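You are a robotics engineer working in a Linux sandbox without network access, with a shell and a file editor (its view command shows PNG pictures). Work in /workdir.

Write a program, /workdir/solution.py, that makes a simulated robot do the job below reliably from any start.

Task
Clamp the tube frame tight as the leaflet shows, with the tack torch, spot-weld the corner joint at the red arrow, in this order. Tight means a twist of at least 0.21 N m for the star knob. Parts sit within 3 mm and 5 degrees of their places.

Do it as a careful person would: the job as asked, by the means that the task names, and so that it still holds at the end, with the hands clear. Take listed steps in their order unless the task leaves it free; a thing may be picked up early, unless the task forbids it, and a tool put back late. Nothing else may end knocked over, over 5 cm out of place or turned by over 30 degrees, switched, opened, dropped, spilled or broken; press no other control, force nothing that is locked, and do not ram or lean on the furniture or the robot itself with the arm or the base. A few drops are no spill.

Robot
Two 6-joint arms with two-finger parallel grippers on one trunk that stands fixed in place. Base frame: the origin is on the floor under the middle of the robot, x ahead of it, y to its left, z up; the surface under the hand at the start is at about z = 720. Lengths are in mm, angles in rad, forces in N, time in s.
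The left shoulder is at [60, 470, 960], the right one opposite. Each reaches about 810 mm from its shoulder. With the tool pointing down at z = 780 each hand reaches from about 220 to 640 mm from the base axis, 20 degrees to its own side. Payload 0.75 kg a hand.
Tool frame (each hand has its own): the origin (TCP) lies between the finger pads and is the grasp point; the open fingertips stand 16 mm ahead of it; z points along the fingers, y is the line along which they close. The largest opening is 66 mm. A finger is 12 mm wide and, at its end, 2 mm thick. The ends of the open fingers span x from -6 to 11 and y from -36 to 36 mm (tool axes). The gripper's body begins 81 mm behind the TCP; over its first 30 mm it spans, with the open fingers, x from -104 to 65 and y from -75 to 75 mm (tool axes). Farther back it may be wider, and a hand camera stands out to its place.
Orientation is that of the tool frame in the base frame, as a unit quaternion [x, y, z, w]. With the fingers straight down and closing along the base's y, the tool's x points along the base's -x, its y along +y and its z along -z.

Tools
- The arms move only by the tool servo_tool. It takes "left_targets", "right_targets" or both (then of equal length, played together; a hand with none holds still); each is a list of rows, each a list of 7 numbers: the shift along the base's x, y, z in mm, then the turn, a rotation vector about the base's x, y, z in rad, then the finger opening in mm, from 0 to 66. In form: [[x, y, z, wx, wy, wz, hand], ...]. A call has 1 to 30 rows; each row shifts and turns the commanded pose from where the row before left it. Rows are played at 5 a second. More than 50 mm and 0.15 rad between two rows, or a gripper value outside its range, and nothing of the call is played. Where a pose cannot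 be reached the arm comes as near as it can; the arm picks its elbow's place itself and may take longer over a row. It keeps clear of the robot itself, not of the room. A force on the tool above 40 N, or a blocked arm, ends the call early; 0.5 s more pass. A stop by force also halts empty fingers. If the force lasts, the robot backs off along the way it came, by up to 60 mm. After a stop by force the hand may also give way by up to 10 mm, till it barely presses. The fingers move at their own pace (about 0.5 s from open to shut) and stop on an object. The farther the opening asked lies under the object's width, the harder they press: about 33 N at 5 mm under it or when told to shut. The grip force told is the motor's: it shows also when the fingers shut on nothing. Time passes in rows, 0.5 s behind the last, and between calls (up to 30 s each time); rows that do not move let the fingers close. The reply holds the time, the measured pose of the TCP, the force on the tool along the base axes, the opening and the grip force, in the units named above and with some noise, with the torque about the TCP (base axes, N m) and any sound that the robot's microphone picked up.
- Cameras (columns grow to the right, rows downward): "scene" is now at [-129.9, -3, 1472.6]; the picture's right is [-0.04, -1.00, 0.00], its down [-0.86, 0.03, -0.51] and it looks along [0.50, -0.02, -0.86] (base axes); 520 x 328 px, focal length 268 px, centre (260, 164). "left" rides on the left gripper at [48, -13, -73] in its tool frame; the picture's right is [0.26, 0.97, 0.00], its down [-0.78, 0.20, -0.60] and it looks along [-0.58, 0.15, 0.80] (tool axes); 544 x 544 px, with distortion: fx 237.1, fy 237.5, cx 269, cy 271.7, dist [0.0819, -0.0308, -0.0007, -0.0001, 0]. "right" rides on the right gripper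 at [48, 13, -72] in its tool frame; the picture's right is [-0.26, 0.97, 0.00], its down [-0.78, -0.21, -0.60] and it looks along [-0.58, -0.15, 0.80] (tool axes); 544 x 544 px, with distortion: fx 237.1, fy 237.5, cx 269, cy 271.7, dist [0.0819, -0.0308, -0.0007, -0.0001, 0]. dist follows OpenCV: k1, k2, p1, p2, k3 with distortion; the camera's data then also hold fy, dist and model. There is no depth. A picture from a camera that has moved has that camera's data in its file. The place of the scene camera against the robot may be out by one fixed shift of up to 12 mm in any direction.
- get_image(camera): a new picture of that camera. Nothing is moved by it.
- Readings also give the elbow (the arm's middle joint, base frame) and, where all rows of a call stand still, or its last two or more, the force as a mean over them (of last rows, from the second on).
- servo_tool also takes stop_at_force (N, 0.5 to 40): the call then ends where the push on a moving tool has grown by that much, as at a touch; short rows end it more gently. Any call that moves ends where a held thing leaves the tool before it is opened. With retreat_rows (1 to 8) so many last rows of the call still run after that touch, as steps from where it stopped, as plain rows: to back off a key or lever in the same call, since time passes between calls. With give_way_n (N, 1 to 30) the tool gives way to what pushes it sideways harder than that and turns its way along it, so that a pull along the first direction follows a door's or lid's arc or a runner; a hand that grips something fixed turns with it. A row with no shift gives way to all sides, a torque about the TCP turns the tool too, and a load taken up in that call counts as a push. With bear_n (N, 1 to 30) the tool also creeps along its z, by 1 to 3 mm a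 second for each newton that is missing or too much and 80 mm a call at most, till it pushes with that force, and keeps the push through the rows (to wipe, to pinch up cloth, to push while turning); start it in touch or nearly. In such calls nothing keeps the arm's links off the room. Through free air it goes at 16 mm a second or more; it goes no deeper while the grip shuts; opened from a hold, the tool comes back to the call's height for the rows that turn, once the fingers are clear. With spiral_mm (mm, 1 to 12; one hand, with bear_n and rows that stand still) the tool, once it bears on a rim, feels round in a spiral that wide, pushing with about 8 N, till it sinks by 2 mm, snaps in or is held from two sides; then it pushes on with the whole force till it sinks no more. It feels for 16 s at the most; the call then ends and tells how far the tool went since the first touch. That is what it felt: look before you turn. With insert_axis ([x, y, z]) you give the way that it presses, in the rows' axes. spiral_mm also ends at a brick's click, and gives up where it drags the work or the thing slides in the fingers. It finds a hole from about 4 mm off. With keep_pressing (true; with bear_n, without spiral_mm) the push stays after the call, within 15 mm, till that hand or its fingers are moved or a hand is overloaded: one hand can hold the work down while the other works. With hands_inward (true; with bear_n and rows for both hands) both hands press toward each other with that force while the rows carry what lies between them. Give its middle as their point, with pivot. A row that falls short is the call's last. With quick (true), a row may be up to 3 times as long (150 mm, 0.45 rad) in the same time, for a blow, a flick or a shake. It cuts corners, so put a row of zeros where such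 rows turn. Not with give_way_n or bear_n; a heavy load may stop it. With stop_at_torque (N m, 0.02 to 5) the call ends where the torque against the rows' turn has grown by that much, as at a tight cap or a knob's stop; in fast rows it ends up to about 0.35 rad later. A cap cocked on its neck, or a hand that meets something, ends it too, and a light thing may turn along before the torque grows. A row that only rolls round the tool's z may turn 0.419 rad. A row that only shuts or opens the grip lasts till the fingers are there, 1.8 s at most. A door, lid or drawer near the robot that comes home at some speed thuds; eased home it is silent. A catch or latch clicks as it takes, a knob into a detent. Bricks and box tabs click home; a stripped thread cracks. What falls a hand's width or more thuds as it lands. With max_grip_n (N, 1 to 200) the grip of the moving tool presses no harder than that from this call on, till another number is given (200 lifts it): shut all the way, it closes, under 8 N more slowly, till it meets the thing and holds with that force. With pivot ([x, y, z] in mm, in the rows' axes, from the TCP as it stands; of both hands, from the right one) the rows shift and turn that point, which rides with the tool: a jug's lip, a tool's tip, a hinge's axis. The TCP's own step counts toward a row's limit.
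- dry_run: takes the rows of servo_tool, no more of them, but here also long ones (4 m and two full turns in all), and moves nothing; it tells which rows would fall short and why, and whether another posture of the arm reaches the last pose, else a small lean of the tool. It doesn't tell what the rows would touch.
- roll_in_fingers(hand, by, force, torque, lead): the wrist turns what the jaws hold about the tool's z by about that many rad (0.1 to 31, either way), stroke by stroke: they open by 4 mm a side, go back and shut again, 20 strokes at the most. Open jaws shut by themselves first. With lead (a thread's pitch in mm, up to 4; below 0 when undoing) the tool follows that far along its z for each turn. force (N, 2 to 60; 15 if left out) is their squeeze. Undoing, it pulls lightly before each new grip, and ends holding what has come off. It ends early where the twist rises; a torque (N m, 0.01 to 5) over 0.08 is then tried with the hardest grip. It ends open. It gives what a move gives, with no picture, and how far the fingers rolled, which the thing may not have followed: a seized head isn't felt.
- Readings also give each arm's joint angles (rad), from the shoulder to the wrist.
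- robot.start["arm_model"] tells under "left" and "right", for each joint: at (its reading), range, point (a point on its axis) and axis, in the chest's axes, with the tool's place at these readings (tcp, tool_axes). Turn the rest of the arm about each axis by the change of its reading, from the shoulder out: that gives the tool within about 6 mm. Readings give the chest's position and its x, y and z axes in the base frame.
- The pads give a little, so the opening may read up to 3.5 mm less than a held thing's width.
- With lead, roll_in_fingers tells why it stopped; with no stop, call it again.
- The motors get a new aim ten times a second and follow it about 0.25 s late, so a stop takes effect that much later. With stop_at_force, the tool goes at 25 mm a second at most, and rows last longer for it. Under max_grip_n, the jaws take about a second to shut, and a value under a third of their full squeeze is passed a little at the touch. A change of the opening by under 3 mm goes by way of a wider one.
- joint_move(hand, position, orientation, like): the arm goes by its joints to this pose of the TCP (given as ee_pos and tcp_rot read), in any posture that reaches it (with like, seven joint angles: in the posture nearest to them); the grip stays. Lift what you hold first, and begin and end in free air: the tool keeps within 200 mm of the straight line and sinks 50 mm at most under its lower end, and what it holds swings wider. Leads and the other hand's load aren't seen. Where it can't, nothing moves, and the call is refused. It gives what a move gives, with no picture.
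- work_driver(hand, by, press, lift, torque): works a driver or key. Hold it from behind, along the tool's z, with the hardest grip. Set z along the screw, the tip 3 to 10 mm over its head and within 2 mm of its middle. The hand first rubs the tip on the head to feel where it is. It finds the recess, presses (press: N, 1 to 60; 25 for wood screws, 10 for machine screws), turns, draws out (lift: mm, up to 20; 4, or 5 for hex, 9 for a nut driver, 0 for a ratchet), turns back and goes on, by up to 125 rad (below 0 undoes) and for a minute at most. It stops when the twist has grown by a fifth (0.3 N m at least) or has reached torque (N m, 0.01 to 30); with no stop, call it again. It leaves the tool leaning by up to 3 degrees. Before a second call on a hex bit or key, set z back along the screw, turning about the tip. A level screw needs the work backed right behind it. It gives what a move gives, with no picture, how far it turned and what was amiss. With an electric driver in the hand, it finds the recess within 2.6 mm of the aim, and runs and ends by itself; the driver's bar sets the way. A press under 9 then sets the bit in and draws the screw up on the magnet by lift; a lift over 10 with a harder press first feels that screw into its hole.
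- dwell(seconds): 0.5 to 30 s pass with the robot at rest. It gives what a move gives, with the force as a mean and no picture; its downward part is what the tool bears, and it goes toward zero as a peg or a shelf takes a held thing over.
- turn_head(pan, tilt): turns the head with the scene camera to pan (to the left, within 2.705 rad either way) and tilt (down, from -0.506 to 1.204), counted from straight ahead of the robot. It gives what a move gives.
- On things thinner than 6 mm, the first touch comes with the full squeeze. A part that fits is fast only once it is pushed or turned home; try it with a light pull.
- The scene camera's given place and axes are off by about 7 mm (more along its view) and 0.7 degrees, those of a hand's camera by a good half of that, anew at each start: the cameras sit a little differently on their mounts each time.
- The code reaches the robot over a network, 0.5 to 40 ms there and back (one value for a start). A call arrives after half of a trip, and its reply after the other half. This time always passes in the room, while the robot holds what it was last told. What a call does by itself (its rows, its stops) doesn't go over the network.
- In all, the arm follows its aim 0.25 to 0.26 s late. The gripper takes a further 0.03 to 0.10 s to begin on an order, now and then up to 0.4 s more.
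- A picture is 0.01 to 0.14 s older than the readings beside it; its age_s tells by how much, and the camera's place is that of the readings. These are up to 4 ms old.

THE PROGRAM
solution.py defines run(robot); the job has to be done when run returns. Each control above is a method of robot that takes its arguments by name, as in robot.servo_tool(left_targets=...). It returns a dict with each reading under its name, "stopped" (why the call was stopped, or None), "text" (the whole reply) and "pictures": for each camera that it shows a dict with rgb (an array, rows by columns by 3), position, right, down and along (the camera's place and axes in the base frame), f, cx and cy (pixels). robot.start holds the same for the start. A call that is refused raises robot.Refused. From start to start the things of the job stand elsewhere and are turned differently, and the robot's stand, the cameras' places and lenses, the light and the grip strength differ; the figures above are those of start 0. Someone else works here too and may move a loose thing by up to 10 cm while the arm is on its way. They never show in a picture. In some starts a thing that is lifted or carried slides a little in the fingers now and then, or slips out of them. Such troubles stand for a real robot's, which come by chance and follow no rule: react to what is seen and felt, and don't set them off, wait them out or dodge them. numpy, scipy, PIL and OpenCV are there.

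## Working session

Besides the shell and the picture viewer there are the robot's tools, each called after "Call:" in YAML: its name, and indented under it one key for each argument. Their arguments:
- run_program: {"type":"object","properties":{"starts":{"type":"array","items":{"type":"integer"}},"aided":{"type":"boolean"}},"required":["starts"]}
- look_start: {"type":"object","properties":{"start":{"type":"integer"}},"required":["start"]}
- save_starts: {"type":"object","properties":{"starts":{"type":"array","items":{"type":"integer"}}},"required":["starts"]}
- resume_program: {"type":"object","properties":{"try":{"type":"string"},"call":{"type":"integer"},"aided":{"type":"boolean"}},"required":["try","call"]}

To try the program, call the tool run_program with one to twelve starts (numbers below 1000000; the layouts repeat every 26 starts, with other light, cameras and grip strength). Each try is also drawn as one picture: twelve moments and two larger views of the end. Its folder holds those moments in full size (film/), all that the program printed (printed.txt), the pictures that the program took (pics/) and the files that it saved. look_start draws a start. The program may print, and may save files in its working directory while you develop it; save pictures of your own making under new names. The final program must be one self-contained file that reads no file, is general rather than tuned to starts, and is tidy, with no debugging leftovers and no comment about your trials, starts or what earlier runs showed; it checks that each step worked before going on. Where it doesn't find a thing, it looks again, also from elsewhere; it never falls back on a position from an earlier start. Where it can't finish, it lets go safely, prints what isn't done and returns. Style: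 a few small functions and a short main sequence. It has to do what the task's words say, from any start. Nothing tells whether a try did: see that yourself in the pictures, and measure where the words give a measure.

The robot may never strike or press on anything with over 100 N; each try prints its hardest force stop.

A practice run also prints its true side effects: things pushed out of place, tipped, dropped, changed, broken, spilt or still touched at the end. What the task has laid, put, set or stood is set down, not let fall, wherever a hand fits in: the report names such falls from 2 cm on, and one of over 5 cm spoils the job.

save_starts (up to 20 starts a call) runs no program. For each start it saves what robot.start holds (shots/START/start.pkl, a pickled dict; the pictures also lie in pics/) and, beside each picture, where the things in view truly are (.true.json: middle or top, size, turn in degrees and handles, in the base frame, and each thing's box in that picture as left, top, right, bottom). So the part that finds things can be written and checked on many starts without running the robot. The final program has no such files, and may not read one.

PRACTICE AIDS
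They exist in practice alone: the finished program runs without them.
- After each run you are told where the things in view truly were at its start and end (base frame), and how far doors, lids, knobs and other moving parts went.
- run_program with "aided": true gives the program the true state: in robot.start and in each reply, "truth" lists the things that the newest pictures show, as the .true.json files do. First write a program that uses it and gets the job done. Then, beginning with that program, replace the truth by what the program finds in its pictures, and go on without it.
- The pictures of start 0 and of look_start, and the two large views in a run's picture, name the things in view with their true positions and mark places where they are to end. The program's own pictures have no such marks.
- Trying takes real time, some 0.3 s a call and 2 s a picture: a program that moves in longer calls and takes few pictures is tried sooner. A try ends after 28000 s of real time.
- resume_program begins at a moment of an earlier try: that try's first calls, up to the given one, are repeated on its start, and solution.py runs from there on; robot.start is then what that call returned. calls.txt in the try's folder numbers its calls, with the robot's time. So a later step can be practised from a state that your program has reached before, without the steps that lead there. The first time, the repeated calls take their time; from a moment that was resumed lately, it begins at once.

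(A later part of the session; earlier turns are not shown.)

```bash
cd /workdir && cat src/f_cell.py && cat tmp/c312.py
```

```text
# ---------------------------------------------------------------- the work cell

SCENE_ERROR = np.array([10, 10, 10, 0.012, 0.012, 0.012])
UNCALIBRATED = np.array([15, 15, 15, 0.06, 0.06, 0.06])
CALIBRATED = np.array([1.5, 1.5, 1.5, 0.005, 0.005, 0.005])
ASKEW, SLIDE, FAR_SLIDE, PULLED_BY_LEAD = np.array([(1, 1, 0.3, 0.002, 0.01, 0.01), (1, 0.03, 0.7, 0.001, 0.03, 0.0007),
                                                    (3, 0.3, 1.5, 0.002, 0.08, 0.003), (0, 0.5, 0, 0.01, 0, 0.04)])
JIG_VIEWS = ((-170, 0, 200, 0, 0), (-110, 70, 110, -25, -10), (-110, -70, 110, 25, -10), (-60, 0, 80, 0, 20),
             (-40, -50, 90, 70, 15), (0, 0, 120, 130, 25), (20, 0, 90, 160, 25), (-130, 0, 75, 0, 0),
             (-40, 50, 90, -70, 15), (0, 0, 120, -130, 25))
SPOTS = np.array([(-90, -340), (-90, -500), (80, -310), (100, -520), (220, -400), (200, -220), (-165, -170), (-70, -290),
                  (-70, -560), (-165, 0), (0, -110), (0, 90), (180, -50), (-110, 270), (100, 270), (-110, 450), (100, 450)])


class Cell:
    """The bench as the robot knows it."""

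    def __init__(self, robot):
        self.robot, self.parts, self.gone, self.surveys = robot, [], [], 0
        self.arms = self.left, self.right = [Arm(robot, side) for side in ("left", "right")]
        self.fixed, self.fixtures, self.joint, self.base = [], STUDS, None, np.eye(4)
        self.gains = white_balance(robot.start["pictures"]["scene"])

    def covers(self, without=None):
        """What can hide other things from a camera."""
        return self.fixtures + [box for part in self.parts if part is not without for box in part.boxes]

    def obstacles(self, without=None):
        return self.fixed + self.covers(without)

    def other(self, arm):
        return self.right if arm is self.left else self.left

    def in_way_of(self, arm):
        return self.obstacles(arm.load) + carried(self.other(arm).pose, HAND_BOXES)

    def supports(self):
        return JIG + [part.box for part in self.parts if part.placed]

    def scene_picture(self):
        pic = Picture(self.robot.get_image(camera="scene")["pictures"]["scene"], self.gains)
        pic.pose = self.base @ pic.read
        return pic

    def find_station(self):
        """Finds the jig, its arrow, the torch and START with the head's camera."""
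        for arm in self.arms:
            arm.jump(arm.rest_pose())
            arm.parked = True
        self.base = shift(z=TABLE - BENCH_HEIGHT)
        for pan, tilt in ((None, None), (0, 1.0), (-0.3, 0.9), (0.3, 0.9)):
            if pan is not None:
                self.robot.turn_head(pan=pan, tilt=tilt)
            pic = self.scene_picture()
            if match_blocks(pic, SCENE_ERROR) and track_jig(pic, SCENE_ERROR, reaches=(3, 2, 1.5)) is not None:
                self.joint, torch, button = find_joint(pic), find_torch(pic), find_button(pic)
                if self.joint is not None and torch and button:
                    break
        else:
            raise Failed("the jig with its arrow, the torch and START are not all to be seen")
        self.base, self.parts = pic.pose @ inv(pic.read), [torch]
        for arm in self.arms:
            arm.base = arm.fitted_base = arm.rough_base = self.base
        self.fixed = GROUND + SURROUNDINGS + carried(self.base, TRUNK)
        self.fixtures = STUDS + carried(torch.pose, STAND) + carried(button.pose, BUTTON_BOX)

    def calibrate(self, arm):
        self.make_room(arm)
        for view in JIG_VIEWS:
            self.travel(arm, arm.view_of((0, 0), *view))
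            pic = arm.picture()
            if arm.views or match_blocks(pic, UNCALIBRATED):
                spread = track_jig(pic, UNCALIBRATED)
                log("calib", arm.side, getattr(pic, "info", None), (pic.pose - arm.pose @ arm.mount)[:3, 3])  #DBG
                if spread is not None:
                    arm.calibrate(pic, spread)
        log("calibrated", arm.offsets * 1000, untwist(inv(arm.read_mount) @ arm.mount) * [1, 1, 1, 1000, 1000, 1000])  #DBG
        if len(arm.views) < 6:
            raise Failed(f"the {arm.side} camera does not see the jig well enough")

    def look(self, arm):
        """A picture from the hand. Where it shows the jig, it corrects the arm's pose."""
        base, arm.base = arm.base, arm.fitted_base
        pic = arm.picture()
        if track_jig(pic, CALIBRATED, self.covers(), (6, 3, 1.5)) is None:
            pic.pose = base @ inv(arm.base) @ pic.pose
        arm.base = pic.pose @ inv(arm.pose @ arm.mount) @ arm.base
        arm.place_load()
        self.robot.note(kind="look", side=arm.side, cam=pic.pose, tool=arm.pose, width=arm.width, mount=arm.mount, parts=[(p.kind, p.pose) for p in self.parts], load=self.parts.index(arm.load) if arm.load in self.parts else None, info=getattr(pic, "info", None))  #DBG
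        return pic

    def route(self, arm, goal, width):
        """Rows of joint values that lead to a pose over whatever is in the way, no higher than needed."""
        boxes, points = self.in_way_of(arm), hand_points(width)
        if arm.load:
            points = np.r_[points, apply(arm.hold, arm.load.points)]
        start, ways = arm.pose_at(arm.target), []
        wanted = min(18, *(clearance(apply(pose, points), boxes) - 2 for pose in (start, goal)))
        for bow, height in itertools.product((0, 40, 80), np.arange(min(start[2, 3], goal[2, 3], 290), 300, 15)):
            joints = arm.way_over(start, goal, height, bow)
            lacking = np.maximum([wanted - clearance(apply(arm.pose_at(q), points), boxes) for q in joints], 0)
            ways.append(((lacking ** 3).sum() + (height + bow) / 10, joints))
            if not lacking.any():
                log("bowed", bow, height) if bow else 0  #DBG
                return joints
        log("tight travel", min(way[0] for way in ways), wanted, [round(clearance(apply(arm.pose_at(q), points), boxes)) for q in min(ways, key=lambda way: way[0])[1]])  #DBG
        return min(ways, key=lambda way: way[0])[1]

    def travel(self, arm, goal, grip=None):
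        """Moves to a pose; where the arm is stopped, it rises and sets out anew."""
        arm.grip = arm.grip if grip is None else grip
        for _ in range(3):
            if not arm.aim_known:
                arm.go(shift(z=40) @ arm.pose)
                arm.jump(arm.pose)
            if arm.play(self.route(arm, goal, max(arm.width, arm.grip))):
                return
        raise Failed(f"the {arm.side} arm is blocked")

    def park(self, arm):
        if not arm.parked:
            arm.base = arm.fitted_base
            self.travel(arm, arm.rest_pose(), OPEN)
            arm.parked = True

    def make_room(self, arm):
        self.park(self.other(arm))

    def still_there(self, pic, part):
        if part.placed:
            return "tube" not in part.kind or fills_seat(pic, part)
        return part.kind not in BARS or not part.on_table or fit_lying([pic], part, self.covers(part)) > 0.6

    def survey(self):
        """Checks that the parts lie where they did, and seeks the others: first where they got lost,
        then with the head's camera, then all over the bench."""
        self.let_go()
        pic = self.scene_picture()
        lost = [part for part in self.parts if part.lost]
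        self.gone += lost
        self.parts = [part for part in self.parts if not part.lost]
        self.parts = [part for part in self.parts if self.still_there(pic, part)]
        places = [part.pose[:2, 3] for part in lost]
        self.seek(places)
        self.gather([pic], 1.8)
        if self.missing("tack torch"):
            self.parts += filter(None, [find_torch(pic)])
        self.surveys += 1
        spots = SPOTS + 30 * circle(7)[3 * self.surveys % 7] * (self.surveys > 2)
        self.seek(sorted(spots, key=lambda spot: min([norm(spot - place) for place in places] or [0])))
        log("survey", [(p.kind[:3], *map(round, p.pose[:3, 3]), round(yaw_of(p.pose) / DEG)) for p in self.parts if not p.placed])  #DBG

    def gather(self, pics, least):
        """Adds the missing tubes, or the bar, as far as the pictures show them that clearly.
        Where one got lost, only two pictures count."""
        for kind in filter(self.missing, BARS):
            supports = JIG + [part.box for part in self.parts if part.kind in BARS]
            for part in find_bars(pics, kind, self.covers(), supports):
                known = any(overlap(part, other) for other in self.parts)
                void = len(pics) == 1 and self.was_lost(part)
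                log("found", len(pics), kind, part.pose[:3, 3], round(part.score, 2), known, void, self.robot.truth(part)) if self.gone else 0  #DBG
                if part.score > least and self.missing(kind) and not known and not void:
                    self.parts.append(part)

    def was_lost(self, part):
        return any(norm(part.pose[:3, 3] - other.pose[:3, 3]) < 8 for other in self.gone)

    def view(self, spot, aside=0):
        """A hand's picture of a spot on the bench."""
        arm = self.right if spot[1] < 100 else self.left
        self.make_room(arm)
        poses = [arm.view_of(spot, ahead, aside, 135, -aside / 3, 0) for ahead in range(-45, -300, -40)]
        self.travel(arm, next(pose for pose in [*poses, arm.rest_pose()] if self.free(arm, pose)), OPEN)
        return self.look(arm)

    def free(self, arm, pose, margin=8):
        return arm.spare_reach(pose) >= 0 and clearance(apply(pose, hand_points(OPEN)), self.in_way_of(arm)) > margin

    def seek(self, spots):
        """Looks at the spots in turn till all parts are known."""
        for spot in spots:
            if not self.right.views or not any(map(self.missing, (*BARS, "star knob"))):
                return
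            pics = [self.view(spot, aside) for aside in ((-50, 50) if any(map(self.missing, BARS)) else (0,))]
            self.gather(pics, 1.0)
            for knob in (knob for pic in pics for knob in find_knobs(pic, spot, self.supports(), self.fixtures)):
                known = any(norm((knob.pose - part.pose)[:2, 3]) < 28 for part in self.parts if part.kind == "star knob")
                log("knob?", spot, knob.pose[:2, 3], knob.score, self.robot.truth(knob)) if not known else 0  #DBG
                if self.missing("star knob") and not known:
                    knob.placed = clearance(knob.pose[None, :3, 3], STUDS) < 0.5
                    self.parts.append(knob)

    def missing(self, kind):
        return COUNTS[kind] - sum(part.kind == kind for part in self.parts)

    def in_sight(self, part, camera):
        """Whether most of a part's edges show to a camera in that pose."""
        edges = apply(part.pose, box_edges(part, apply(inv(part.pose), camera[:3, 3]))[0][:, 0])
        return behind(camera[:3, 3], edges, overhead_of(part.pose, self.covers(part))).mean() < 0.4

    def views(self, arm, part, stop, count):
        """Pictures of the part at a stop, from above it; two are taken from both sides."""
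        axis, pics = (stop.tool @ arm.mount)[:3, 2], []
        for aside in (0, -35, 35, -70, 70) if count == 1 else (-35, 35, -70, 70, 0):
            for back in (-60 * axis + [0, 0, 45], -30 * axis + [0, 0, 60], [0, 0, 80], [0, 0, 30] + stop.away):
                pose = shift(*back) @ stop.tool @ shift(y=aside)
                if len(pics) < count and self.free(arm, pose) and self.in_sight(part, pose @ arm.mount):
                    self.travel(arm, pose, OPEN)
                    pics.append(self.look(arm))
                    break
        if not pics:
            self.travel(arm, shift(*stop.away) @ stop.tool, stop.opening)
        return pics or [self.look(arm)]

    def refind(self, pics, part, leniency=0.0):
        """Measures a lying part anew, and gives how it was moved. One that was lost here before may fit less well."""
        if not any(self.in_sight(part, pic.pose) for pic in pics):
            return np.eye(4)
        before, fits = part.pose, []
        start = lay(part.kind, *before[:2, 3], yaw_of(before), []).pose if part.on_table else before
        least = 0.65 if (part.on_table or part.placed) and not self.was_lost(part) else 0.4
        tries = [(along, "all" if part.on_table else "clear", abs(along) / 200) for along in (0, -6, 6, -12, 12)]
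        for along, ends, doubt in tries + [(0, "none", 0.3)] * self.was_lost(part):
            part.pose = start @ shift(x=along)
            fits.append((fit_lying(pics, part, self.covers(part), 8, 10, ends) - doubt, part.pose))
        score, part.pose = max(fits, key=lambda fit: fit[0])
        log("refind", part.kind, np.array([f[0] for f in fits]), getattr(part, "info", None), untwist(inv(before) @ part.pose) * [1, 1, 1, 57, 57, 57], self.robot.truth(part))  #DBG
        if score < least - leniency:
            part.pose, part.lost = before, True
            raise Again(f"the {part.kind} is not where it was")
        return part.pose @ inv(before)

    def inspect(self, arm, part, stop):
        """Checks from close by that a part still lies at a stop, and gives how it was moved."""
        self.make_room(arm)
        level = part.on_table or part.placed or part.kind == "star knob"
        return self.refind(self.views(arm, part, stop, 1 if level else 2), part)

    def watch(self, arm):
        """Measures how the held part sits in the fingers. At first it may sit askew; later it may slide,
        swing or spring back to where it sat before. Gives whether it was seen."""
        pic, part, best = self.look(arm), arm.load, 0.45
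        usual = np.maximum(SLIDE if arm.holds else ASKEW, (part.kind == "tack torch") * PULLED_BY_LEAD)
        near = [(hold, usual, (7, 3, 1.5)) for hold in arm.holds[::-1] or [arm.hold]]
        far = [(shift(z=10) @ ry(pitch * DEG) @ shift(z=-10) @ near[0][0], np.maximum(usual, FAR_SLIDE), (16, 7, 3, 1.5))
               for pitch in (0, -7, 7, -14, 14)]
        for index, (hold, sigma, reaches) in enumerate(near + far):
            part.pose = arm.pose @ hold
            score = fit_box([pic], part, sigma, reaches, self.covers(part), "clear") - 0.12 * (index > 0)
            log("watch", index, len(near), round(float(score), 2), getattr(part, "info", None), untwist(inv(arm.pose @ near[0][0]) @ part.pose) * [1, 1, 1, 57, 57, 57], self.robot.truth(part)) if score > best else 0  #DBG
            if score > best:
                best, arm.hold, anew = score, inv(arm.pose) @ part.pose, index > 0 or not arm.holds
            if best > 0.6:
                break
        if best > 0.45 and anew:
            arm.holds.append(arm.hold)
        arm.place_load()
        return best > 0.45

    def take(self, leg, part):
        """Picks a part up, after a last look at it."""
        arm, stop = leg.arm, leg.take
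        self.travel(arm, shift(*stop.away) @ stop.tool, stop.opening)
        tool = self.refind([self.look(arm)], part, 0.15 * (not part.on_table)) @ stop.tool
        arm.settle(shift(*0.8 * stop.away) @ tool, (4, 1.5, 4))
        if not arm.settle(tool, (3, 1.5, 2), stop.away / 4):
            arm.go(shift(*stop.away) @ tool)
            raise Again(f"the fingers did not get down to the {part.kind}")
        lying = inv(arm.pose) @ tool @ inv(leg.grasp)
        arm.set_grip(0, 1)
        log("gripped", arm.width, untwist(inv(tool) @ arm.pose)[:3], arm.reply[arm.side + "_gripper_force"])  #DBG
        if not -6.5 < arm.width - 2 * part.half[1] < 9:
            part.lost = True
            arm.set_grip(stop.opening, 1)
            arm.go(shift(*stop.away) @ tool)
            raise Again(f"the fingers missed the {part.kind}")
        arm.load, arm.hold, arm.holds = part, inv(leg.grasp), []
        arm.hold[[0, 2], 3] = lying[[0, 2], 3]
        if stop.pull is not None:
            arm.go(shift(*stop.pull) @ tool, pace=5)
            tool, stop.away = shift(*stop.pull[:2]) @ tool, UP
        arm.way_back = arm.base, Leg(arm, leg.grasp, None, Stop(0, tool, stop.away, stop.opening), 0)
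        arm.go(shift(*stop.away) @ tool, pace=8)
        self.watch(arm)

    def steer(self, arm, pose, tolerance, limit=10.0):
        """Lowers the held part to a pose, again and again till its ends are within the tolerances along its axes."""
        for attempt in range(8):
            arm.go(shift(z=7) @ pose @ inv(arm.hold), pose @ inv(arm.hold))
            if not attempt:
                self.watch(arm)
            error = abs(arm.load.off(pose))
            log("steer", arm.load.off(pose).ravel())  #DBG
            if (error < np.array(tolerance) * (1 + attempt / 8)).all():
                return
            if attempt > 2 and error.max() > limit:
                raise Again(f"the {arm.load.kind} does not get to its place as it is held")

    def release(self, arm, stop):
        arm.ease()
        part, arm.load = arm.load, None
        arm.set_grip(stop.opening, 1)
        arm.go(shift(*stop.away) @ arm.pose, pace=8)
        return part

    def set_down(self, leg):
        """Lays the held part on a rest. Where it lands too high, it is lifted and aimed anew."""
        arm, pose = leg.arm, leg.leave.tool @ inv(leg.grasp)
        for _ in range(3):
            self.travel(arm, shift(*leg.leave.away) @ pose @ inv(arm.hold))
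            self.watch(arm)
            self.steer(arm, shift(z=leg.leave.away[2] / 2) @ pose, (3, 2, 5), np.inf)
            arm.go(shift(z=-4) @ pose @ inv(arm.hold), pace=4, free=False)
            log("down", arm.load.off(pose).ravel())  #DBG
            if arm.load.off(pose)[:, 2].mean() < 8:
                break
        self.release(arm, leg.leave).pose = pose

    def put_back(self, arm):
        """Lays the held part where it was taken from."""
        arm.base, leg = arm.way_back
        self.set_down(leg)

    def rests(self, part):
        others = [other.box for other in self.parts if other is not part and not other.placed]
        return rests_for(part, self.supports(), STUDS + others)

    def choose(self, kind, goal):
        """A loose part of this kind, its next carry, and whether that ends at the goal."""
        for arm in self.arms:
            arm.base = arm.fitted_base
        loose, plans = [part for part in self.parts if part.kind == kind and not part.placed], []
        loose.sort(key=lambda part: norm(part.pose[:2, 3] - goal[:2, 3]) - 40 * part.pose[2, 3])
        for part in loose:
            plan = plan_leg(self.arms, part, goal, self.rests(part), self.obstacles(part))
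            plans += [(part, *plan)] if plan else []
            if not part.on_table and not plan:
                self.shove(part, goal)
            if plan and (plan[0].cost < 20 or not part.on_table):
                return plans[-1]
        if plans:
            return min(plans, key=lambda plan: plan[1].cost)
        for part in loose:
            self.shove(part, goal)
        raise Again(f"no {kind} is within reach")

    def shove(self, part, goal):
        """Pushes a part that the fingers cannot get at to where they can, if there is a way."""
        boxes = self.obstacles(part)
        for moved, (arm, tools) in shoves(self.arms, part, self.supports(), boxes):
            if plan_leg(self.arms, moved, goal, self.rests(moved), boxes):
                log("SHOVE", part.kind, part.pose[:3, 3], moved.pose[:3, 3], arm.side, tools[1][:3, 2])  #DBG
                self.make_room(arm)
                self.travel(arm, tools[0], 0)
                self.look(arm)
                if arm.settle(tools[1], (2, 2, 2)):
                    arm.go(tools[2], pace=4, free=False)
                arm.go(tools[3] @ inv(tools[2]) @ arm.pose)
                part.pose, part.lost = moved.pose, True
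                raise Again(f"the {part.kind} had to be pushed clear")

    def lay_flat(self, leg, part):
        """Lays a tube that is held across its corners on a rest, where it falls on a face."""
        stops = [best_stop(leg.arm, part, leg.grasp, equal_poses(part, rest), rest, self.obstacles(part))
                 for rest in self.rests(part)]
        leg.leave = min(filter(None, stops), key=lambda stop: stop.cost, default=leg.leave)
        self.set_down(leg)

    def bring(self, kind, goal, fit):
        """Sees to it that a part of this kind is at the goal, where `fit` puts it in. Gives the part."""
        for part in self.parts:
            if part.placed and norm(part.pose[:3, 3] - goal[:3, 3]) < 12:
                return part
        for _ in range(5):
            part, leg, last = self.choose(kind, goal)
            log("LEG", kind, goal[:2, 3], "from", part.pose[:3, 3].round(), leg.arm.side, "s", (leg.grasp @ FINGERTIP)[0, 3].round(), "lean", (np.arcsin(leg.grasp[0, 2]) / DEG).round(), "cost", np.array([leg.cost, leg.take.cost, leg.leave.cost]), last or (leg.leave.tool @ inv(leg.grasp))[:3, 3])  #DBG
            self.inspect(leg.arm, part, leg.take)
            boxes = self.obstacles(part)
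            leg.take = stop_to_take(leg.arm, part, leg.grasp, boxes, pulls_for(part, boxes))
            log("   take", leg.take and (round(leg.take.cost, 1), leg.take.away, leg.take.pull))  #DBG
            if not leg.take:
                continue
            self.take(leg, part)
            if not last:
                self.set_down(leg)
            elif leg.arm.width > 2 * part.half[1] + 2.5:
                self.lay_flat(leg, part)
            else:
                fit(self, leg)
                part.pose, part.placed = goal, True
                return part
        raise Again(f"the {kind} does not get to its place")

    def let_go(self):
        """Puts back what a hand holds, and takes both hands out of the way."""
        for arm in self.arms:
            if arm.load:
                self.make_room(arm)
                self.put_back(arm)
        for arm in self.arms:
            self.park(arm)

    def persist(self, step, *details):
        """Does a step. After a trouble it looks over the bench and begins the step anew."""
        for attempt in range(10):
            try:
                if attempt:
                    self.survey()
                return step(self, *details)
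            except Again as trouble:
                print(f"Looking again: {trouble}.")
                log("AGAIN", trouble)  #DBG
        raise Failed("too many troubles")
import sys; sys.path.insert(0,'/workdir')
from ld import *
import lib
run='/workdir/runs/066_start312/pics/'
start=pickle.load(open('/workdir/shots/312/start.pkl','rb'))
def data(f):
    d=json.load(open(run+f+'.json')); d['rgb']=cv2.imread(run+f+'.png')[...,::-1]; return d
class R:
    def __init__(s): s.start=start; s.q=None
    def get_image(s,camera): return {'pictures':{camera:data(s.q)}}
r=R(); lib.LOG=sys.stdout
cell=Cell(r); cell.base=shift(z=TABLE-BENCH_HEIGHT); r.q='003_scene'; pic=cell.scene_picture()
print(match_blocks(pic,SCENE_ERROR), track_jig(pic,SCENE_ERROR,reaches=(3,2,1.5)) is not None, pic.info)
base=pic.pose@inv(pic.read); print(inv(base)[:3,3])
arm=cell.left; arm.base=arm.fitted_base=arm.rough_base=base; print(arm.gains)
for n in (7,9,12,14,17,19,22,26,29,31):
    r.q='%03d_left'%n; pic=arm.picture(); p0=pic.pose
    m=arm.views or match_blocks(pic,UNCALIBRATED)
    p1=pic.pose
    spread=track_jig(pic,UNCALIBRATED) if m else None
    print(n,bool(m),untwist(inv(p0)@p1)*[1,1,1,57,57,57],getattr(pic,'info',None),untwist(inv(p0)@pic.pose)*[1,1,1,57,57,57])
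    if spread is not None: arm.calibrate(pic,spread)
```

```bash
cd /workdir && cat src/d_arm.py && cat src/h_knob.py && cat src/g_fit.py
```

```text
# ---------------------------------------------------------------- arms

UPPER_ARM, BEND, FOREARM, HAND = 305.85, 0.196, 300.0, 199.8
REACH, SHOULDER_END, SWIVEL, OPEN = 598.0, 1.215, 2.8, 66.0
STIFFNESS = np.array([1, 6, 5, 0.6, 1, 0.3])
CALIBRATION_PRIOR = np.array([15] * 3 + [0.02] * 3 + [0.04] * 6 + [4] * 3 + [0.007] * 3)
FINGERTIP = shift(2, 0, 16)
FINGER = np.array([(16, -4, 8, 0, 2), (-35, -27, 30, 3, 23), (-55, -27, 30, 5, 25), (-70, -22, 22, 7, 27)])
HAND_BODY = np.concatenate([box_points(half, spacing) + centre for centre, half, spacing in (
    ((0, 0, -86), (23, 76, 14), 12), ((53, 0, -81), (11, 22, 11), 8),
    ((-86, 0, -116), (27, 23, 22), 12), ((0, 0, -165), (38, 38, 60), 25))])
HAND_BOXES = [span(-30, 30, -45, 45, -70, 16), span(-113, 64, -76, 76, -140, -70), span(-40, 40, -40, 40, -230, -140)]
FINGER_POINTS = np.array([(x, y, z) for z, x0, x1, y0, y1 in np.array(
    [np.interp(np.arange(-16, 71, 5), -FINGER[:, 0], column) for column in FINGER.T]).T
    for x in np.linspace(x0, x1, int((x1 - x0) / 7) + 2) for y in (y0, y1)])


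def finger(side, width):
    """Points on one finger, in the tool's frame."""
    return (FINGER_POINTS + [0, width / 2, 0]) * [1, side, 1]


def hand_points(width):
    """Points on the hand and in the space between its fingers."""
    between = FINGER_POINTS[FINGER_POINTS[:, 2] < -8][::2] * [1, 0, 1]
    return np.concatenate([finger(-1, width), finger(1, width), between, HAND_BODY])


def wrist_of(pose):
    return pose[:3, 3] - HAND * pose[:3, 2]


def lead(q, way):
    """How far a joint's aim must lie beyond q, against its sag and against its friction on that way."""
    lever = np.sin(q[1] + BEND)
    friction, sag = np.array([1.8, 12.7 + 11 * lever, 7, 1.5, 4, 2.8]), np.array([0, 13.5 + 19 * lever, 9, 0, 0, 0])
    return (way * friction - sag) / 1000


def line(start, goal, pace):
    """Poses from after one pose straight up to another, `pace` mm apart at most."""
    way, spin = goal[:3, 3] - start[:3, 3], untwist(inv(start) @ goal)[3:]
    count = int(max(norm(way), 200 * norm(spin)) / pace) + 1
    return [shift(*u * way) @ start @ twist([0, 0, 0, *u * spin]) for u in np.arange(1, count + 1) / count]


class Arm:
    """One arm. Its joints stick within a band about their aim, which every move makes up for;
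    its true pose differs from the read one by a model that is fitted to views of the jig."""

    def __init__(self, robot, side):
        self.robot, self.side, self.sign = robot, side, -1 if side == "left" else 1
        self.shoulder = np.add(robot.start["arm_model"][side]["point"][1], robot.start["chest position"])
        self.base = self.fitted_base = self.rough_base = np.eye(4)
        self.offsets, self.views, self.push = np.zeros(6), [], 0
        self.mount = self.read_mount = self.nominal_mount()
        self.grip, self.parked, self.gains = OPEN, False, white_balance(robot.start["pictures"][side])
        self.load, self.hold, self.holds, self.way_back = None, None, [], None
        self.note(robot.start)
        self.anchor()

    def nominal_mount(self):
        right, along = np.array([-0.2564 * self.sign, 0.9666, 0]), np.array([-0.5769, -0.153 * self.sign, 0.8024])
        return frame((48.3, 13 * self.sign, -71.8), right, np.cross(along, right), along)

    def forward(self, q):
        """The tool's pose in the robot's frame as these joint readings tell it."""
        s = self.sign
        return (shift(*self.shoulder) @ rz(s * q[0]) @ ry(q[1] + BEND) @ shift(z=UPPER_ARM) @ ry(q[2] - BEND)
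                @ shift(z=FOREARM) @ rz(s * q[3]) @ ry(q[4]) @ rz(s * q[5]) @ shift(z=HAND))

    def backward(self, pose):
        w = wrist_of(pose) - self.shoulder
        fold = np.arccos(np.clip((w @ w - UPPER_ARM ** 2 - FOREARM ** 2) / (2 * UPPER_ARM * FOREARM), -1, 0.98))
        lean = np.arctan2(norm(w[:2]), w[2]) - np.arctan2(FOREARM * np.sin(fold), UPPER_ARM + FOREARM * np.cos(fold))
        heading = np.arctan2(w[1], w[0])
        m = ry(-lean - fold) @ rz(-heading) @ pose
        return np.array([self.sign * heading, lean - BEND, fold + BEND, self.sign * np.arctan2(m[1, 2], m[0, 2]),
                         np.arccos(np.clip(m[2, 2], -1, 1)), self.sign * np.arctan2(m[2, 1], -m[2, 0])])

    def pose_at(self, q):
        return self.base @ self.forward(q + self.offsets)

    def stretch(self, pose):
        """The joints that a pose would need, and how many mm of reach they leave to the wrist."""
        q = self.backward(inv(self.base) @ pose) - self.offsets
        distance = max(norm(wrist_of(pose) - self.root), norm(wrist_of(self.forward(q)) - self.shoulder))
        return q, min(REACH - distance, UPPER_ARM * np.sin(q[2] - BEND) * (SHOULDER_END - q[1]))

    def joints_for(self, pose):
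        """The joints for a pose. Where the arm is too short for it, the hand leans towards the shoulder."""
        for _ in range(10):
            q, spare = self.stretch(pose)
            if spare > -1:
                break
            axis = np.cross([0, 0, 1], self.root - pose[:3, 3]) @ pose[:3, :3]
            pose = pose @ twist([0, 0, 0, *axis / norm(axis) * min(-spare / HAND, 0.05)])
        return q

    @property
    def pose(self):
        return self.pose_at(self.q)

    @property
    def root(self):
        return apply(self.base, self.shoulder)

    def spare_reach(self, pose, swivel=1.5):
        """By how many mm the arm could reach farther than this pose; below 0 if it cannot take it."""
        if not 200 < norm(wrist_of(pose) - self.root) < REACH:
            return -1.0
        q, spare = self.stretch(pose)
        return spare if abs(q[3]) < swivel and 0.25 < q[4] < 2.1 and abs(q[5]) < 2.92 else -1.0

    def rest_pose(self):
        return self.base @ shift(*self.shoulder + [300, -60 * self.sign, -20]) @ DOWN

    def view_of(self, spot, ahead, aside, height, yaw, lean):
        """A pose near a spot, counted along the way from the shoulder to it, and drawn back into reach."""
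        heading = flat(*spot, 0, np.arctan2(*(spot - self.root[:2])[::-1]))
        poses = [heading @ shift(ahead - back, aside, height) @ ry(-lean * DEG) @ rz(yaw * DEG) @ DOWN
                 for back in range(0, 400, 10)]
        return next((pose for pose in poses if self.spare_reach(pose) > 12), self.rest_pose())

    def way_over(self, start, goal, height, bow):
        """Rows of joint values: straight up to that height, over by the joints, and straight down.
        In its middle the way is drawn `bow` mm towards the robot."""
        up, down = (shift(z=max(height - pose[2, 3], 0)) @ pose for pose in (start, goal))
        a, b = self.joints_for(up), self.joints_for(down)
        count = int(max(norm(up[:3, 3] - down[:3, 3]) / 36, abs(b - a).max() / 0.13) + bow / 25) + 2
        shares = np.linspace(0, 1, count + 1)[1:]
        shares = (shares + shares ** 2 * (3 - 2 * shares)) / 2
        over = [a + (b - a) * u for u in shares]
        if bow:
            over = [self.joints_for(shift(x=-bow * np.sin(np.pi * u)) @ self.pose_at(q)) for q, u in zip(over, shares)]
        rise, sink = ([self.joints_for(pose) for pose in line(*ends, 18)] for ends in ((start, up), (down, goal)))
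        return rise + over + sink

    def note(self, reply):
        self.reply, self.width = reply, reply[self.side + "_grip_width"]
        read = shift(*reply[self.side + "_ee_pos"])
        read[:3, :3] = Rotation.from_quat(reply[self.side + "_tcp_rot"]).as_matrix()
        self.q = self.backward(read)
        self.twist = float(np.dot(reply[self.side + "_ft_torque"], read[:3, 2]))
        self.place_load()

    def place_load(self):
        if self.load:
            self.load.pose = self.pose @ self.hold

    def anchor(self, aim=None):
        """Starts afresh from where the arm is; the robot's own aim is known only if it is given."""
        self.aim, self.aim_known = self.forward(self.q) if aim is None else aim, aim is not None
        self.target, self.farthest, self.way, self.bias = self.q, self.q, np.zeros(6), np.zeros(6)

    def yielding(self, q):
        """The change of the joints' aims that pushes straight down, for each mm that the tool would give."""
        drop = np.array([(self.forward(q) - self.forward(q + step))[2, 3] for step in np.eye(6) / 1000]) * 1000
        return drop / STIFFNESS / (drop @ (drop / STIFFNESS))

    def rows_for(self, joints):
        """The rows that bring the joints' aims to these values."""
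        joints[1:3] = min(joints[1], SHOULDER_END), max(joints[2], BEND + 0.15)
        aim = self.forward(joints)
        step = np.r_[aim[:3, 3] - self.aim[:3, 3], untwist(aim @ inv(self.aim))[3:]]
        count = int(max(norm(step[:3]) / 48, norm(step[3:]) / 0.145)) + 1
        self.aim = aim
        return [[*step / count, self.grip]] * count

    def rows_to(self, q):
        self.target = q
        return self.rows_for(q + self.bias + lead(q, self.way) + self.push * self.yielding(q))

    def send(self, rows):
        """Plays rows. Gives True unless they were cut short."""
        for first in range(0, len(rows), 30):
            targets = [[float(v) for v in row] for row in rows[first:first + 30]]
            self.note(self.robot.servo_tool(**{self.side + "_targets": targets}))
            cut = self.reply["stopped"] or "out of reach" in self.reply["text"]
            if cut:
                log("cut short", self.side, self.reply["stopped"], self.reply["text"].split("\n")[0])  #DBG
                self.anchor()
            if self.load and self.width < 2 * self.load.half[1] - 9:
                part, self.load = self.load, None
                part.lost = True
                raise Again(f"the {part.kind} slipped out")
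            if cut:
                return False
        return True

    def rows_along(self, joints):
        rows = []
        for q in joints:
            turned = np.where(abs(q - self.farthest) > 0.0012, np.sign(q - self.farthest), self.way)
            self.farthest = np.where(turned * (q - self.farthest) > 0, q, self.farthest)
            shoulder_turned, self.way = turned[1] != self.way[1], turned
            if shoulder_turned:
                rows += self.rows_to(self.target)
            rows += self.rows_to(q)
        return rows

    def play(self, joints, free=True):
        """Goes through rows of joint values. In free air, what is left of the error is learnt."""
        self.parked = False
        done = self.send(self.rows_along(joints) + [[0] * 6 + [self.grip]] * free)
        if done and free:
            self.bias = np.clip(self.bias + 0.55 * (self.target - self.q), -0.12, 0.12)
        return done

    def straight(self, goals, pace):
        """Rows of joint values along straight lines through world poses, at `pace` mm a row."""
        poses = [self.pose_at(self.target)]
        for goal in goals:
            poses += line(poses[-1], goal, pace)
        return [self.joints_for(pose) for pose in poses[1:]]

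    def go(self, *goals, pace=12.0, free=True):
        return self.play(self.straight(goals, pace), free)

    def settle(self, goal, tolerance, back=None):
        """Goes to a pose, again and again till the tool is within the tolerances along its own axes;
        where it has sunk too low, by way of the shift `back`. Gives False if something holds it far off."""
        for attempt in range(5):
            low = attempt and back is not None and self.pose[2, 3] < goal[2, 3] - 1
            self.go(*[shift(*back) @ goal] if low else [], goal)
            error = abs(apply(inv(goal), self.pose[:3, 3]))
            if (error < tolerance).all() or attempt and error.max() > 6:
                break
        return error.max() < 6

    def relax(self):
        """Stays where it is, with the joints' friction left to hold it against a push from any side."""
        self.way, self.farthest = np.zeros(6), self.q
        self.send(self.rows_to(self.q))

    def ease(self):
        """Stays where it is, and takes back as much of its push as goes beyond the joints' friction."""
        low, high = (self.q + lead(self.q, way) + way * np.maximum(way * self.bias, 0) for way in (-1, 1))
        self.target = self.farthest = self.q
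        self.send(self.rows_for(np.clip(self.backward(self.aim), low, high)))

    def set_grip(self, width, rows=4):
        self.grip = float(np.clip(width, 0, OPEN))
        return self.send([[0] * 6 + [self.grip]] * rows)

    def wait(self, seconds):
        self.note(self.robot.dwell(seconds=seconds))

    def jump(self, pose):
        """Moves by the robot's own planner, after which its aim is known."""
        q = self.joints_for(pose)
        aim = self.forward(q + lead(q, 0))
        self.note(self.robot.joint_move(hand=self.side, position=aim[:3, 3].tolist(),
                                        orientation=Rotation.from_matrix(aim[:3, :3]).as_quat().tolist(),
                                        like=np.insert(q, 2, 0).tolist()))
        self.anchor(aim)

    def picture(self):
        pic = Picture(self.robot.get_image(camera=self.side)["pictures"][self.side], self.gains)
        self.q = self.backward(pic.read @ inv(self.read_mount))
        pic.pose = self.pose @ self.mount
        for side in (-1, 1):
            points = apply(inv(self.mount), finger(side, self.width + 0.7))
            for near in (points[:len(points) // 2], points[len(points) // 3:]):
                hull = cv2.convexHull(pic.pixels(near[near[:, 2] > 5]).round().astype(np.int32))
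                cv2.fillConvexPoly(pic.hidden, hull, 1.0)
        pic.hidden = cv2.dilate(pic.hidden, np.ones((3, 3)))
        return pic

    def calibrate(self, pic, spread):
        """Adds a view of the jig, and fits base, joint offsets and camera mount to all views."""
        def errors(y):
            x = y * CALIBRATION_PRIOR
            self.base, self.offsets = twist(x[:6]) @ self.rough_base, x[6:12]
            self.mount = self.read_mount @ twist(x[12:])
            return np.concatenate([weight @ untwist(inv(pose) @ self.pose_at(q) @ self.mount)
                                   for q, pose, weight in self.views] + [y])

        noise = spread + np.diag([0.5] * 3 + [0.0018] * 3) ** 2
        self.views.append((self.q, pic.pose, np.linalg.cholesky(inv(noise)).T))
        errors(least_squares(errors, np.zeros(18), loss="soft_l1", f_scale=2.0).x)
        self.fitted_base = self.base


# ---------------------------------------------------------------- the knobs

KNOB_STARTED, KNOB_HOME, KNOB_WIDTH, PITCH = 47.0, 40.0, 30.7, 1.25
SNUG, TIGHT, LEAST_SHARE, WRIST_FRICTION = 0.12, 0.35, 0.8, 0.08


def swing(arm, seat, grasp, start, end, hop=0.0):
    """Turns the hand about the stud; with open fingers it hops, so as to come down on its place."""
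    shares = np.linspace(0, 1, int(abs(end - start) / 0.13) + 2)[1:]
    poses = [shift(z=hop) @ seat @ rz(start + u * (end - start)) @ grasp for u in shares]
    poses += [seat @ rz(end) @ grasp] if hop else []
    return arm.play([arm.joints_for(pose) for pose in poses], free=hop > 0)


def start_knob(cell, leg):
    """Sets the knob on its stud and gives it a first turn. A light pull tells whether the thread has taken.
    If it will not take, the knob is laid down, to be taken anew."""
    arm, seat = leg.arm, leg.leave.tool @ inv(leg.grasp)
    cell.travel(arm, shift(z=20) @ seat @ rz(STROKE / 2) @ inv(arm.hold))
    for attempt in range(9):
        aim = seat @ shift(*circle(7)[3 * attempt % 7] * max(attempt - 1, 0) / 3)
        pressed = shift(z=-2 - min(attempt, 4)) @ aim
        cell.steer(arm, shift(z=8) @ aim @ rz(STROKE / 2), (1, 1, 3))
        arm.go(pressed @ rz(STROKE / 2) @ inv(arm.hold), pace=3, free=False)
        log("set on", untwist(inv(seat) @ arm.load.pose)[:3], cell.robot.truth(arm.load))  #DBG
        swing(arm, pressed, inv(arm.hold), STROKE / 2, -STROKE / 2)
        down = arm.pose
        arm.go(shift(z=10) @ down, pace=4, free=False)
        log("pulled", (arm.pose - down)[:3, 3], cell.robot.truth(arm.load))  #DBG
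        if arm.pose[2, 3] - down[2, 3] < 4.5:
            cell.release(arm, leg.leave)
            return
        swing(arm, shift(z=10) @ aim, inv(arm.hold), -STROKE / 2, STROKE / 2)
    raise Again("the knob does not take on its stud")


def best_turn(cell, knob, haste):
    """The arm, grasp and stop for turning a knob on its stud, and half of their stroke.
    In haste a wide stroke counts, otherwise an upright hand, which holds best."""
    ways = []
    for arm, (_, grasp), half in itertools.product(cell.arms, grasps(knob), np.array([30, 45, 60, 75]) * DEG):
        arm.base = arm.fitted_base
        sweep = np.linspace(-half, half, 5)
        stop = best_stop(arm, knob, grasp, equal_poses(knob, knob.pose), knob.pose, cell.obstacles(knob), sweep)
        cost = 8 * grasp[0, 2] ** 2 + 3 / half if haste else 25 * grasp[0, 2] ** 2 + half
        ways += [(cost + stop.cost, arm, grasp, stop, half)] if stop else []
    if not ways:
        raise Failed("the knob is out of reach")
    return min(ways, key=lambda way: way[0])[1:]


def regrip(arm, seat, grasp, start, end):
    """Opens, turns the hand back and takes the knob anew. Gives whether it is in the fingers."""
    arm.set_grip(46, 1)
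    for _ in range(4):
        if not swing(arm, seat, grasp, start, end, hop=6):
            break
        start, off = end, apply(inv(seat @ rz(end)), (arm.pose @ inv(grasp))[:3, 3])
        if (abs(off) < (2.5, 3, 2.5)).all():
            arm.set_grip(0, 1)
            log("regrip", arm.width, off)  #DBG
            return abs(arm.width - KNOB_WIDTH) < 2.5
    return False


def turn_knob(cell, knob, twist):
    """Turns a knob down in steps till the wrist feels this twist against it; where the fingers slip first, a bit less."""
    arm, grasp, stop, half = best_turn(cell, knob, twist < TIGHT)
    seat, step = stop.tool @ inv(grasp), (15 if twist < TIGHT else 5) * DEG
    log("TURN", arm.side, "lean", np.arcsin(grasp[0, 2]) / DEG, "half", half / DEG)  #DBG
    cell.inspect(arm, knob, stop)
    knob.pose = seat
    cell.travel(arm, shift(*stop.away) @ stop.tool, 46)
    cell.look(arm)
    arm.settle(shift(z=12) @ seat @ rz(half) @ grasp, (2, 2, 4))
    angle, gripped_at, reached = half, None, False
    for count in range(int(16 * np.pi / step)):
        if gripped_at is None or angle < -half + step / 2:
            start, angle = angle, half if angle < -half + 2.5 * step else angle
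            if not regrip(arm, seat, grasp, start, angle):
                break
            gripped_at = (arm.pose @ inv(grasp))[:2, 3]
        start, angle = angle, -half if seat[2, 3] > KNOB_HOME + 0.9 and twist < TIGHT else angle - step
        if not swing(arm, seat, grasp, start, angle):
            break
        seat[2, 3] = max(seat[2, 3] - PITCH * (start - angle) / (2 * np.pi), KNOB_HOME)
        felt, drift = (-arm.twist - WRIST_FRICTION) / abs(grasp[2, 2]), norm((arm.pose @ inv(grasp))[:2, 3] - gripped_at)
        log("   twist", round(felt, 2), arm.width, round(drift, 1), cell.robot.yaw(knob))  #DBG
        reached = felt > twist * max(1 - count / 100, LEAST_SHARE)
        if reached:
            break
        if drift > 4.5 or arm.width < KNOB_WIDTH - 1.6:
            gripped_at = None
    arm.set_grip(46, 1)
    arm.go(shift(*stop.away) @ arm.pose, pace=8)
    if not reached:
        raise Again("the knob is not tight yet")
    return felt


def clamp(cell, seat):
    """Sees to it that a knob sits on this stud and is tight."""
    knob = cell.bring("star knob", seat, start_knob)
    turn_knob(cell, knob, SNUG)
    print(f"The knob is tight at {turn_knob(cell, knob, TIGHT):.2f} N m.")


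# ---------------------------------------------------------------- fitting the tubes

def tipped(seat, part, end, along, height, slope):
    """The part's pose with one end that far along and above its seat, and the other end `slope` mm higher."""
    corner = shift(end * part.half[0], 0, -part.half[2])
    return seat @ shift(end * along, 0, height) @ corner @ ry(end * slope / (2 * part.half[0])) @ inv(corner)


def work_in(arm, seat, aim, wiggle):
    """Where the held part rests on an edge, wiggles it sideways about its aim till it drops; then pushes it lightly home."""
    for aside in wiggle:
        log("wiggle", arm.load.off(seat).ravel())  #DBG
        if arm.load.off(seat)[:, 2].mean() < 4 or not arm.go(aim @ shift(y=aside) @ inv(arm.hold), pace=2, free=False):
            break
    for arm.push in (2, 5, 8):
        done = arm.send(arm.rows_to(arm.target))
        log("press", arm.load.off(seat).ravel())  #DBG
        if not done or arm.load.off(seat)[:, 2].mean() < 1.2:
            break
    arm.push = 0


def insert_tube(cell, leg):
    """Dips one end between the neighbours, slides it up to one of them, and lowers the other end."""
    arm, seat = leg.arm, leg.leave.tool @ inv(leg.grasp)
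    tube = arm.load
    rim = BLOCK_TOP if tube.kind == "long tube" else 20.0
    end = max((-1, 1), key=lambda end: min(arm.spare_reach(tipped(seat, tube, end, 0, rim, 10) @ leg.grasp), 25))
    for attempt in range(4):
        inside, against = -6 - attempt, 3.5 + attempt
        if attempt:
            arm.go(shift(z=rim + 10) @ seat @ inv(arm.hold), pace=5)
        cell.travel(arm, shift(z=rim + 20) @ seat @ shift(x=18) @ inv(arm.hold))
        cell.watch(arm)
        cell.steer(arm, tipped(seat, tube, end, inside, rim + 8, 10), (2.5, 1.5, 4.0))
        steps = [(inside, rim - 8, 10), (against, rim - 8, 10), (against, rim - 9, 0)] + [(0, -1, 0)] * (rim > 10)
        aims = [tipped(seat, tube, end, *step) for step in steps]
        arm.go(*(aim @ inv(arm.hold) for aim in aims), pace=3, free=False)
        back = -np.sign(tube.off(seat)[:, 1].mean())
        work_in(arm, seat, aims[-1], back * np.array([3, 6, -3, -6]))
        cell.watch(arm)
        log("in?", tube.off(seat).ravel())  #DBG
        if tube.off(seat)[:, 2].mean() < 3.5 and tube.off(seat)[:, 2].max() < 6.5:
            break
    check_seat(cell, leg, seat)


def check_seat(cell, leg, seat):
    """Lets go of the part, and looks whether it is in its seat."""
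    part = cell.release(leg.arm, leg.leave)
    pics, guess = cell.views(leg.arm, part, leg.leave, 2), part.pose
    sigma = np.array([0.01, 1.5, 3, 1e-5, 3 / part.half[0], 1.5 / part.half[0]])
    for part.pose, reaches in ((seat, (6, 3, 1.5)), (guess, (16, 7, 3, 1.5))):
        score = fit_box(pics, part, sigma, reaches, cell.covers(part), "none")
        log("check", round(float(score), 2), getattr(part, "info", None), part.off(seat).ravel(), cell.robot.truth(part))  #DBG
        if score > 0.75:
            break
    part.lost = score < 0.4
    if score < 0.75 or abs(part.off(seat)[:, 1]).max() > 2.2 or part.off(seat)[:, 2].max() > 3.6:
        raise Again(f"the {part.kind} is not in its seat")


def insert_bar(cell, leg):
    """Aligns the bar's holes just above the studs and lowers it. Where it lands on their tops,
    it is lifted and tried again a little along its length, later also aside."""
    arm, seat = leg.arm, leg.leave.tool @ inv(leg.grasp)
    rim = STUD_TOP - 20
    cell.travel(arm, shift(z=rim + 15) @ seat @ inv(arm.hold))
    if not cell.watch(arm):
        raise Again("the bar has shifted in the fingers")
    for aside, along in itertools.product((0, 1, -1), (0, 0, 1.4, -1.4, 2.8, -2.8, 4.2, -4.2)):
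        aim = seat @ shift(along, aside)
        cell.steer(arm, shift(z=rim + 5) @ aim, (1.2, 1.2, 3))
        arm.go(shift(z=rim - 9) @ aim @ inv(arm.hold), pace=3, free=False)
        cell.watch(arm)
        log("lowered", arm.load.off(seat).ravel())  #DBG
        if arm.load.off(seat)[:, 2].mean() < rim - 3.5 and arm.load.off(seat)[:, 2].max() < rim - 2:
            work_in(arm, seat, shift(z=-1) @ seat, [0])
            if arm.load.off(seat)[:, 2].max() < rim - 3:
                return check_seat(cell, leg, seat)
    raise Again("the bar does not go over the studs")
```

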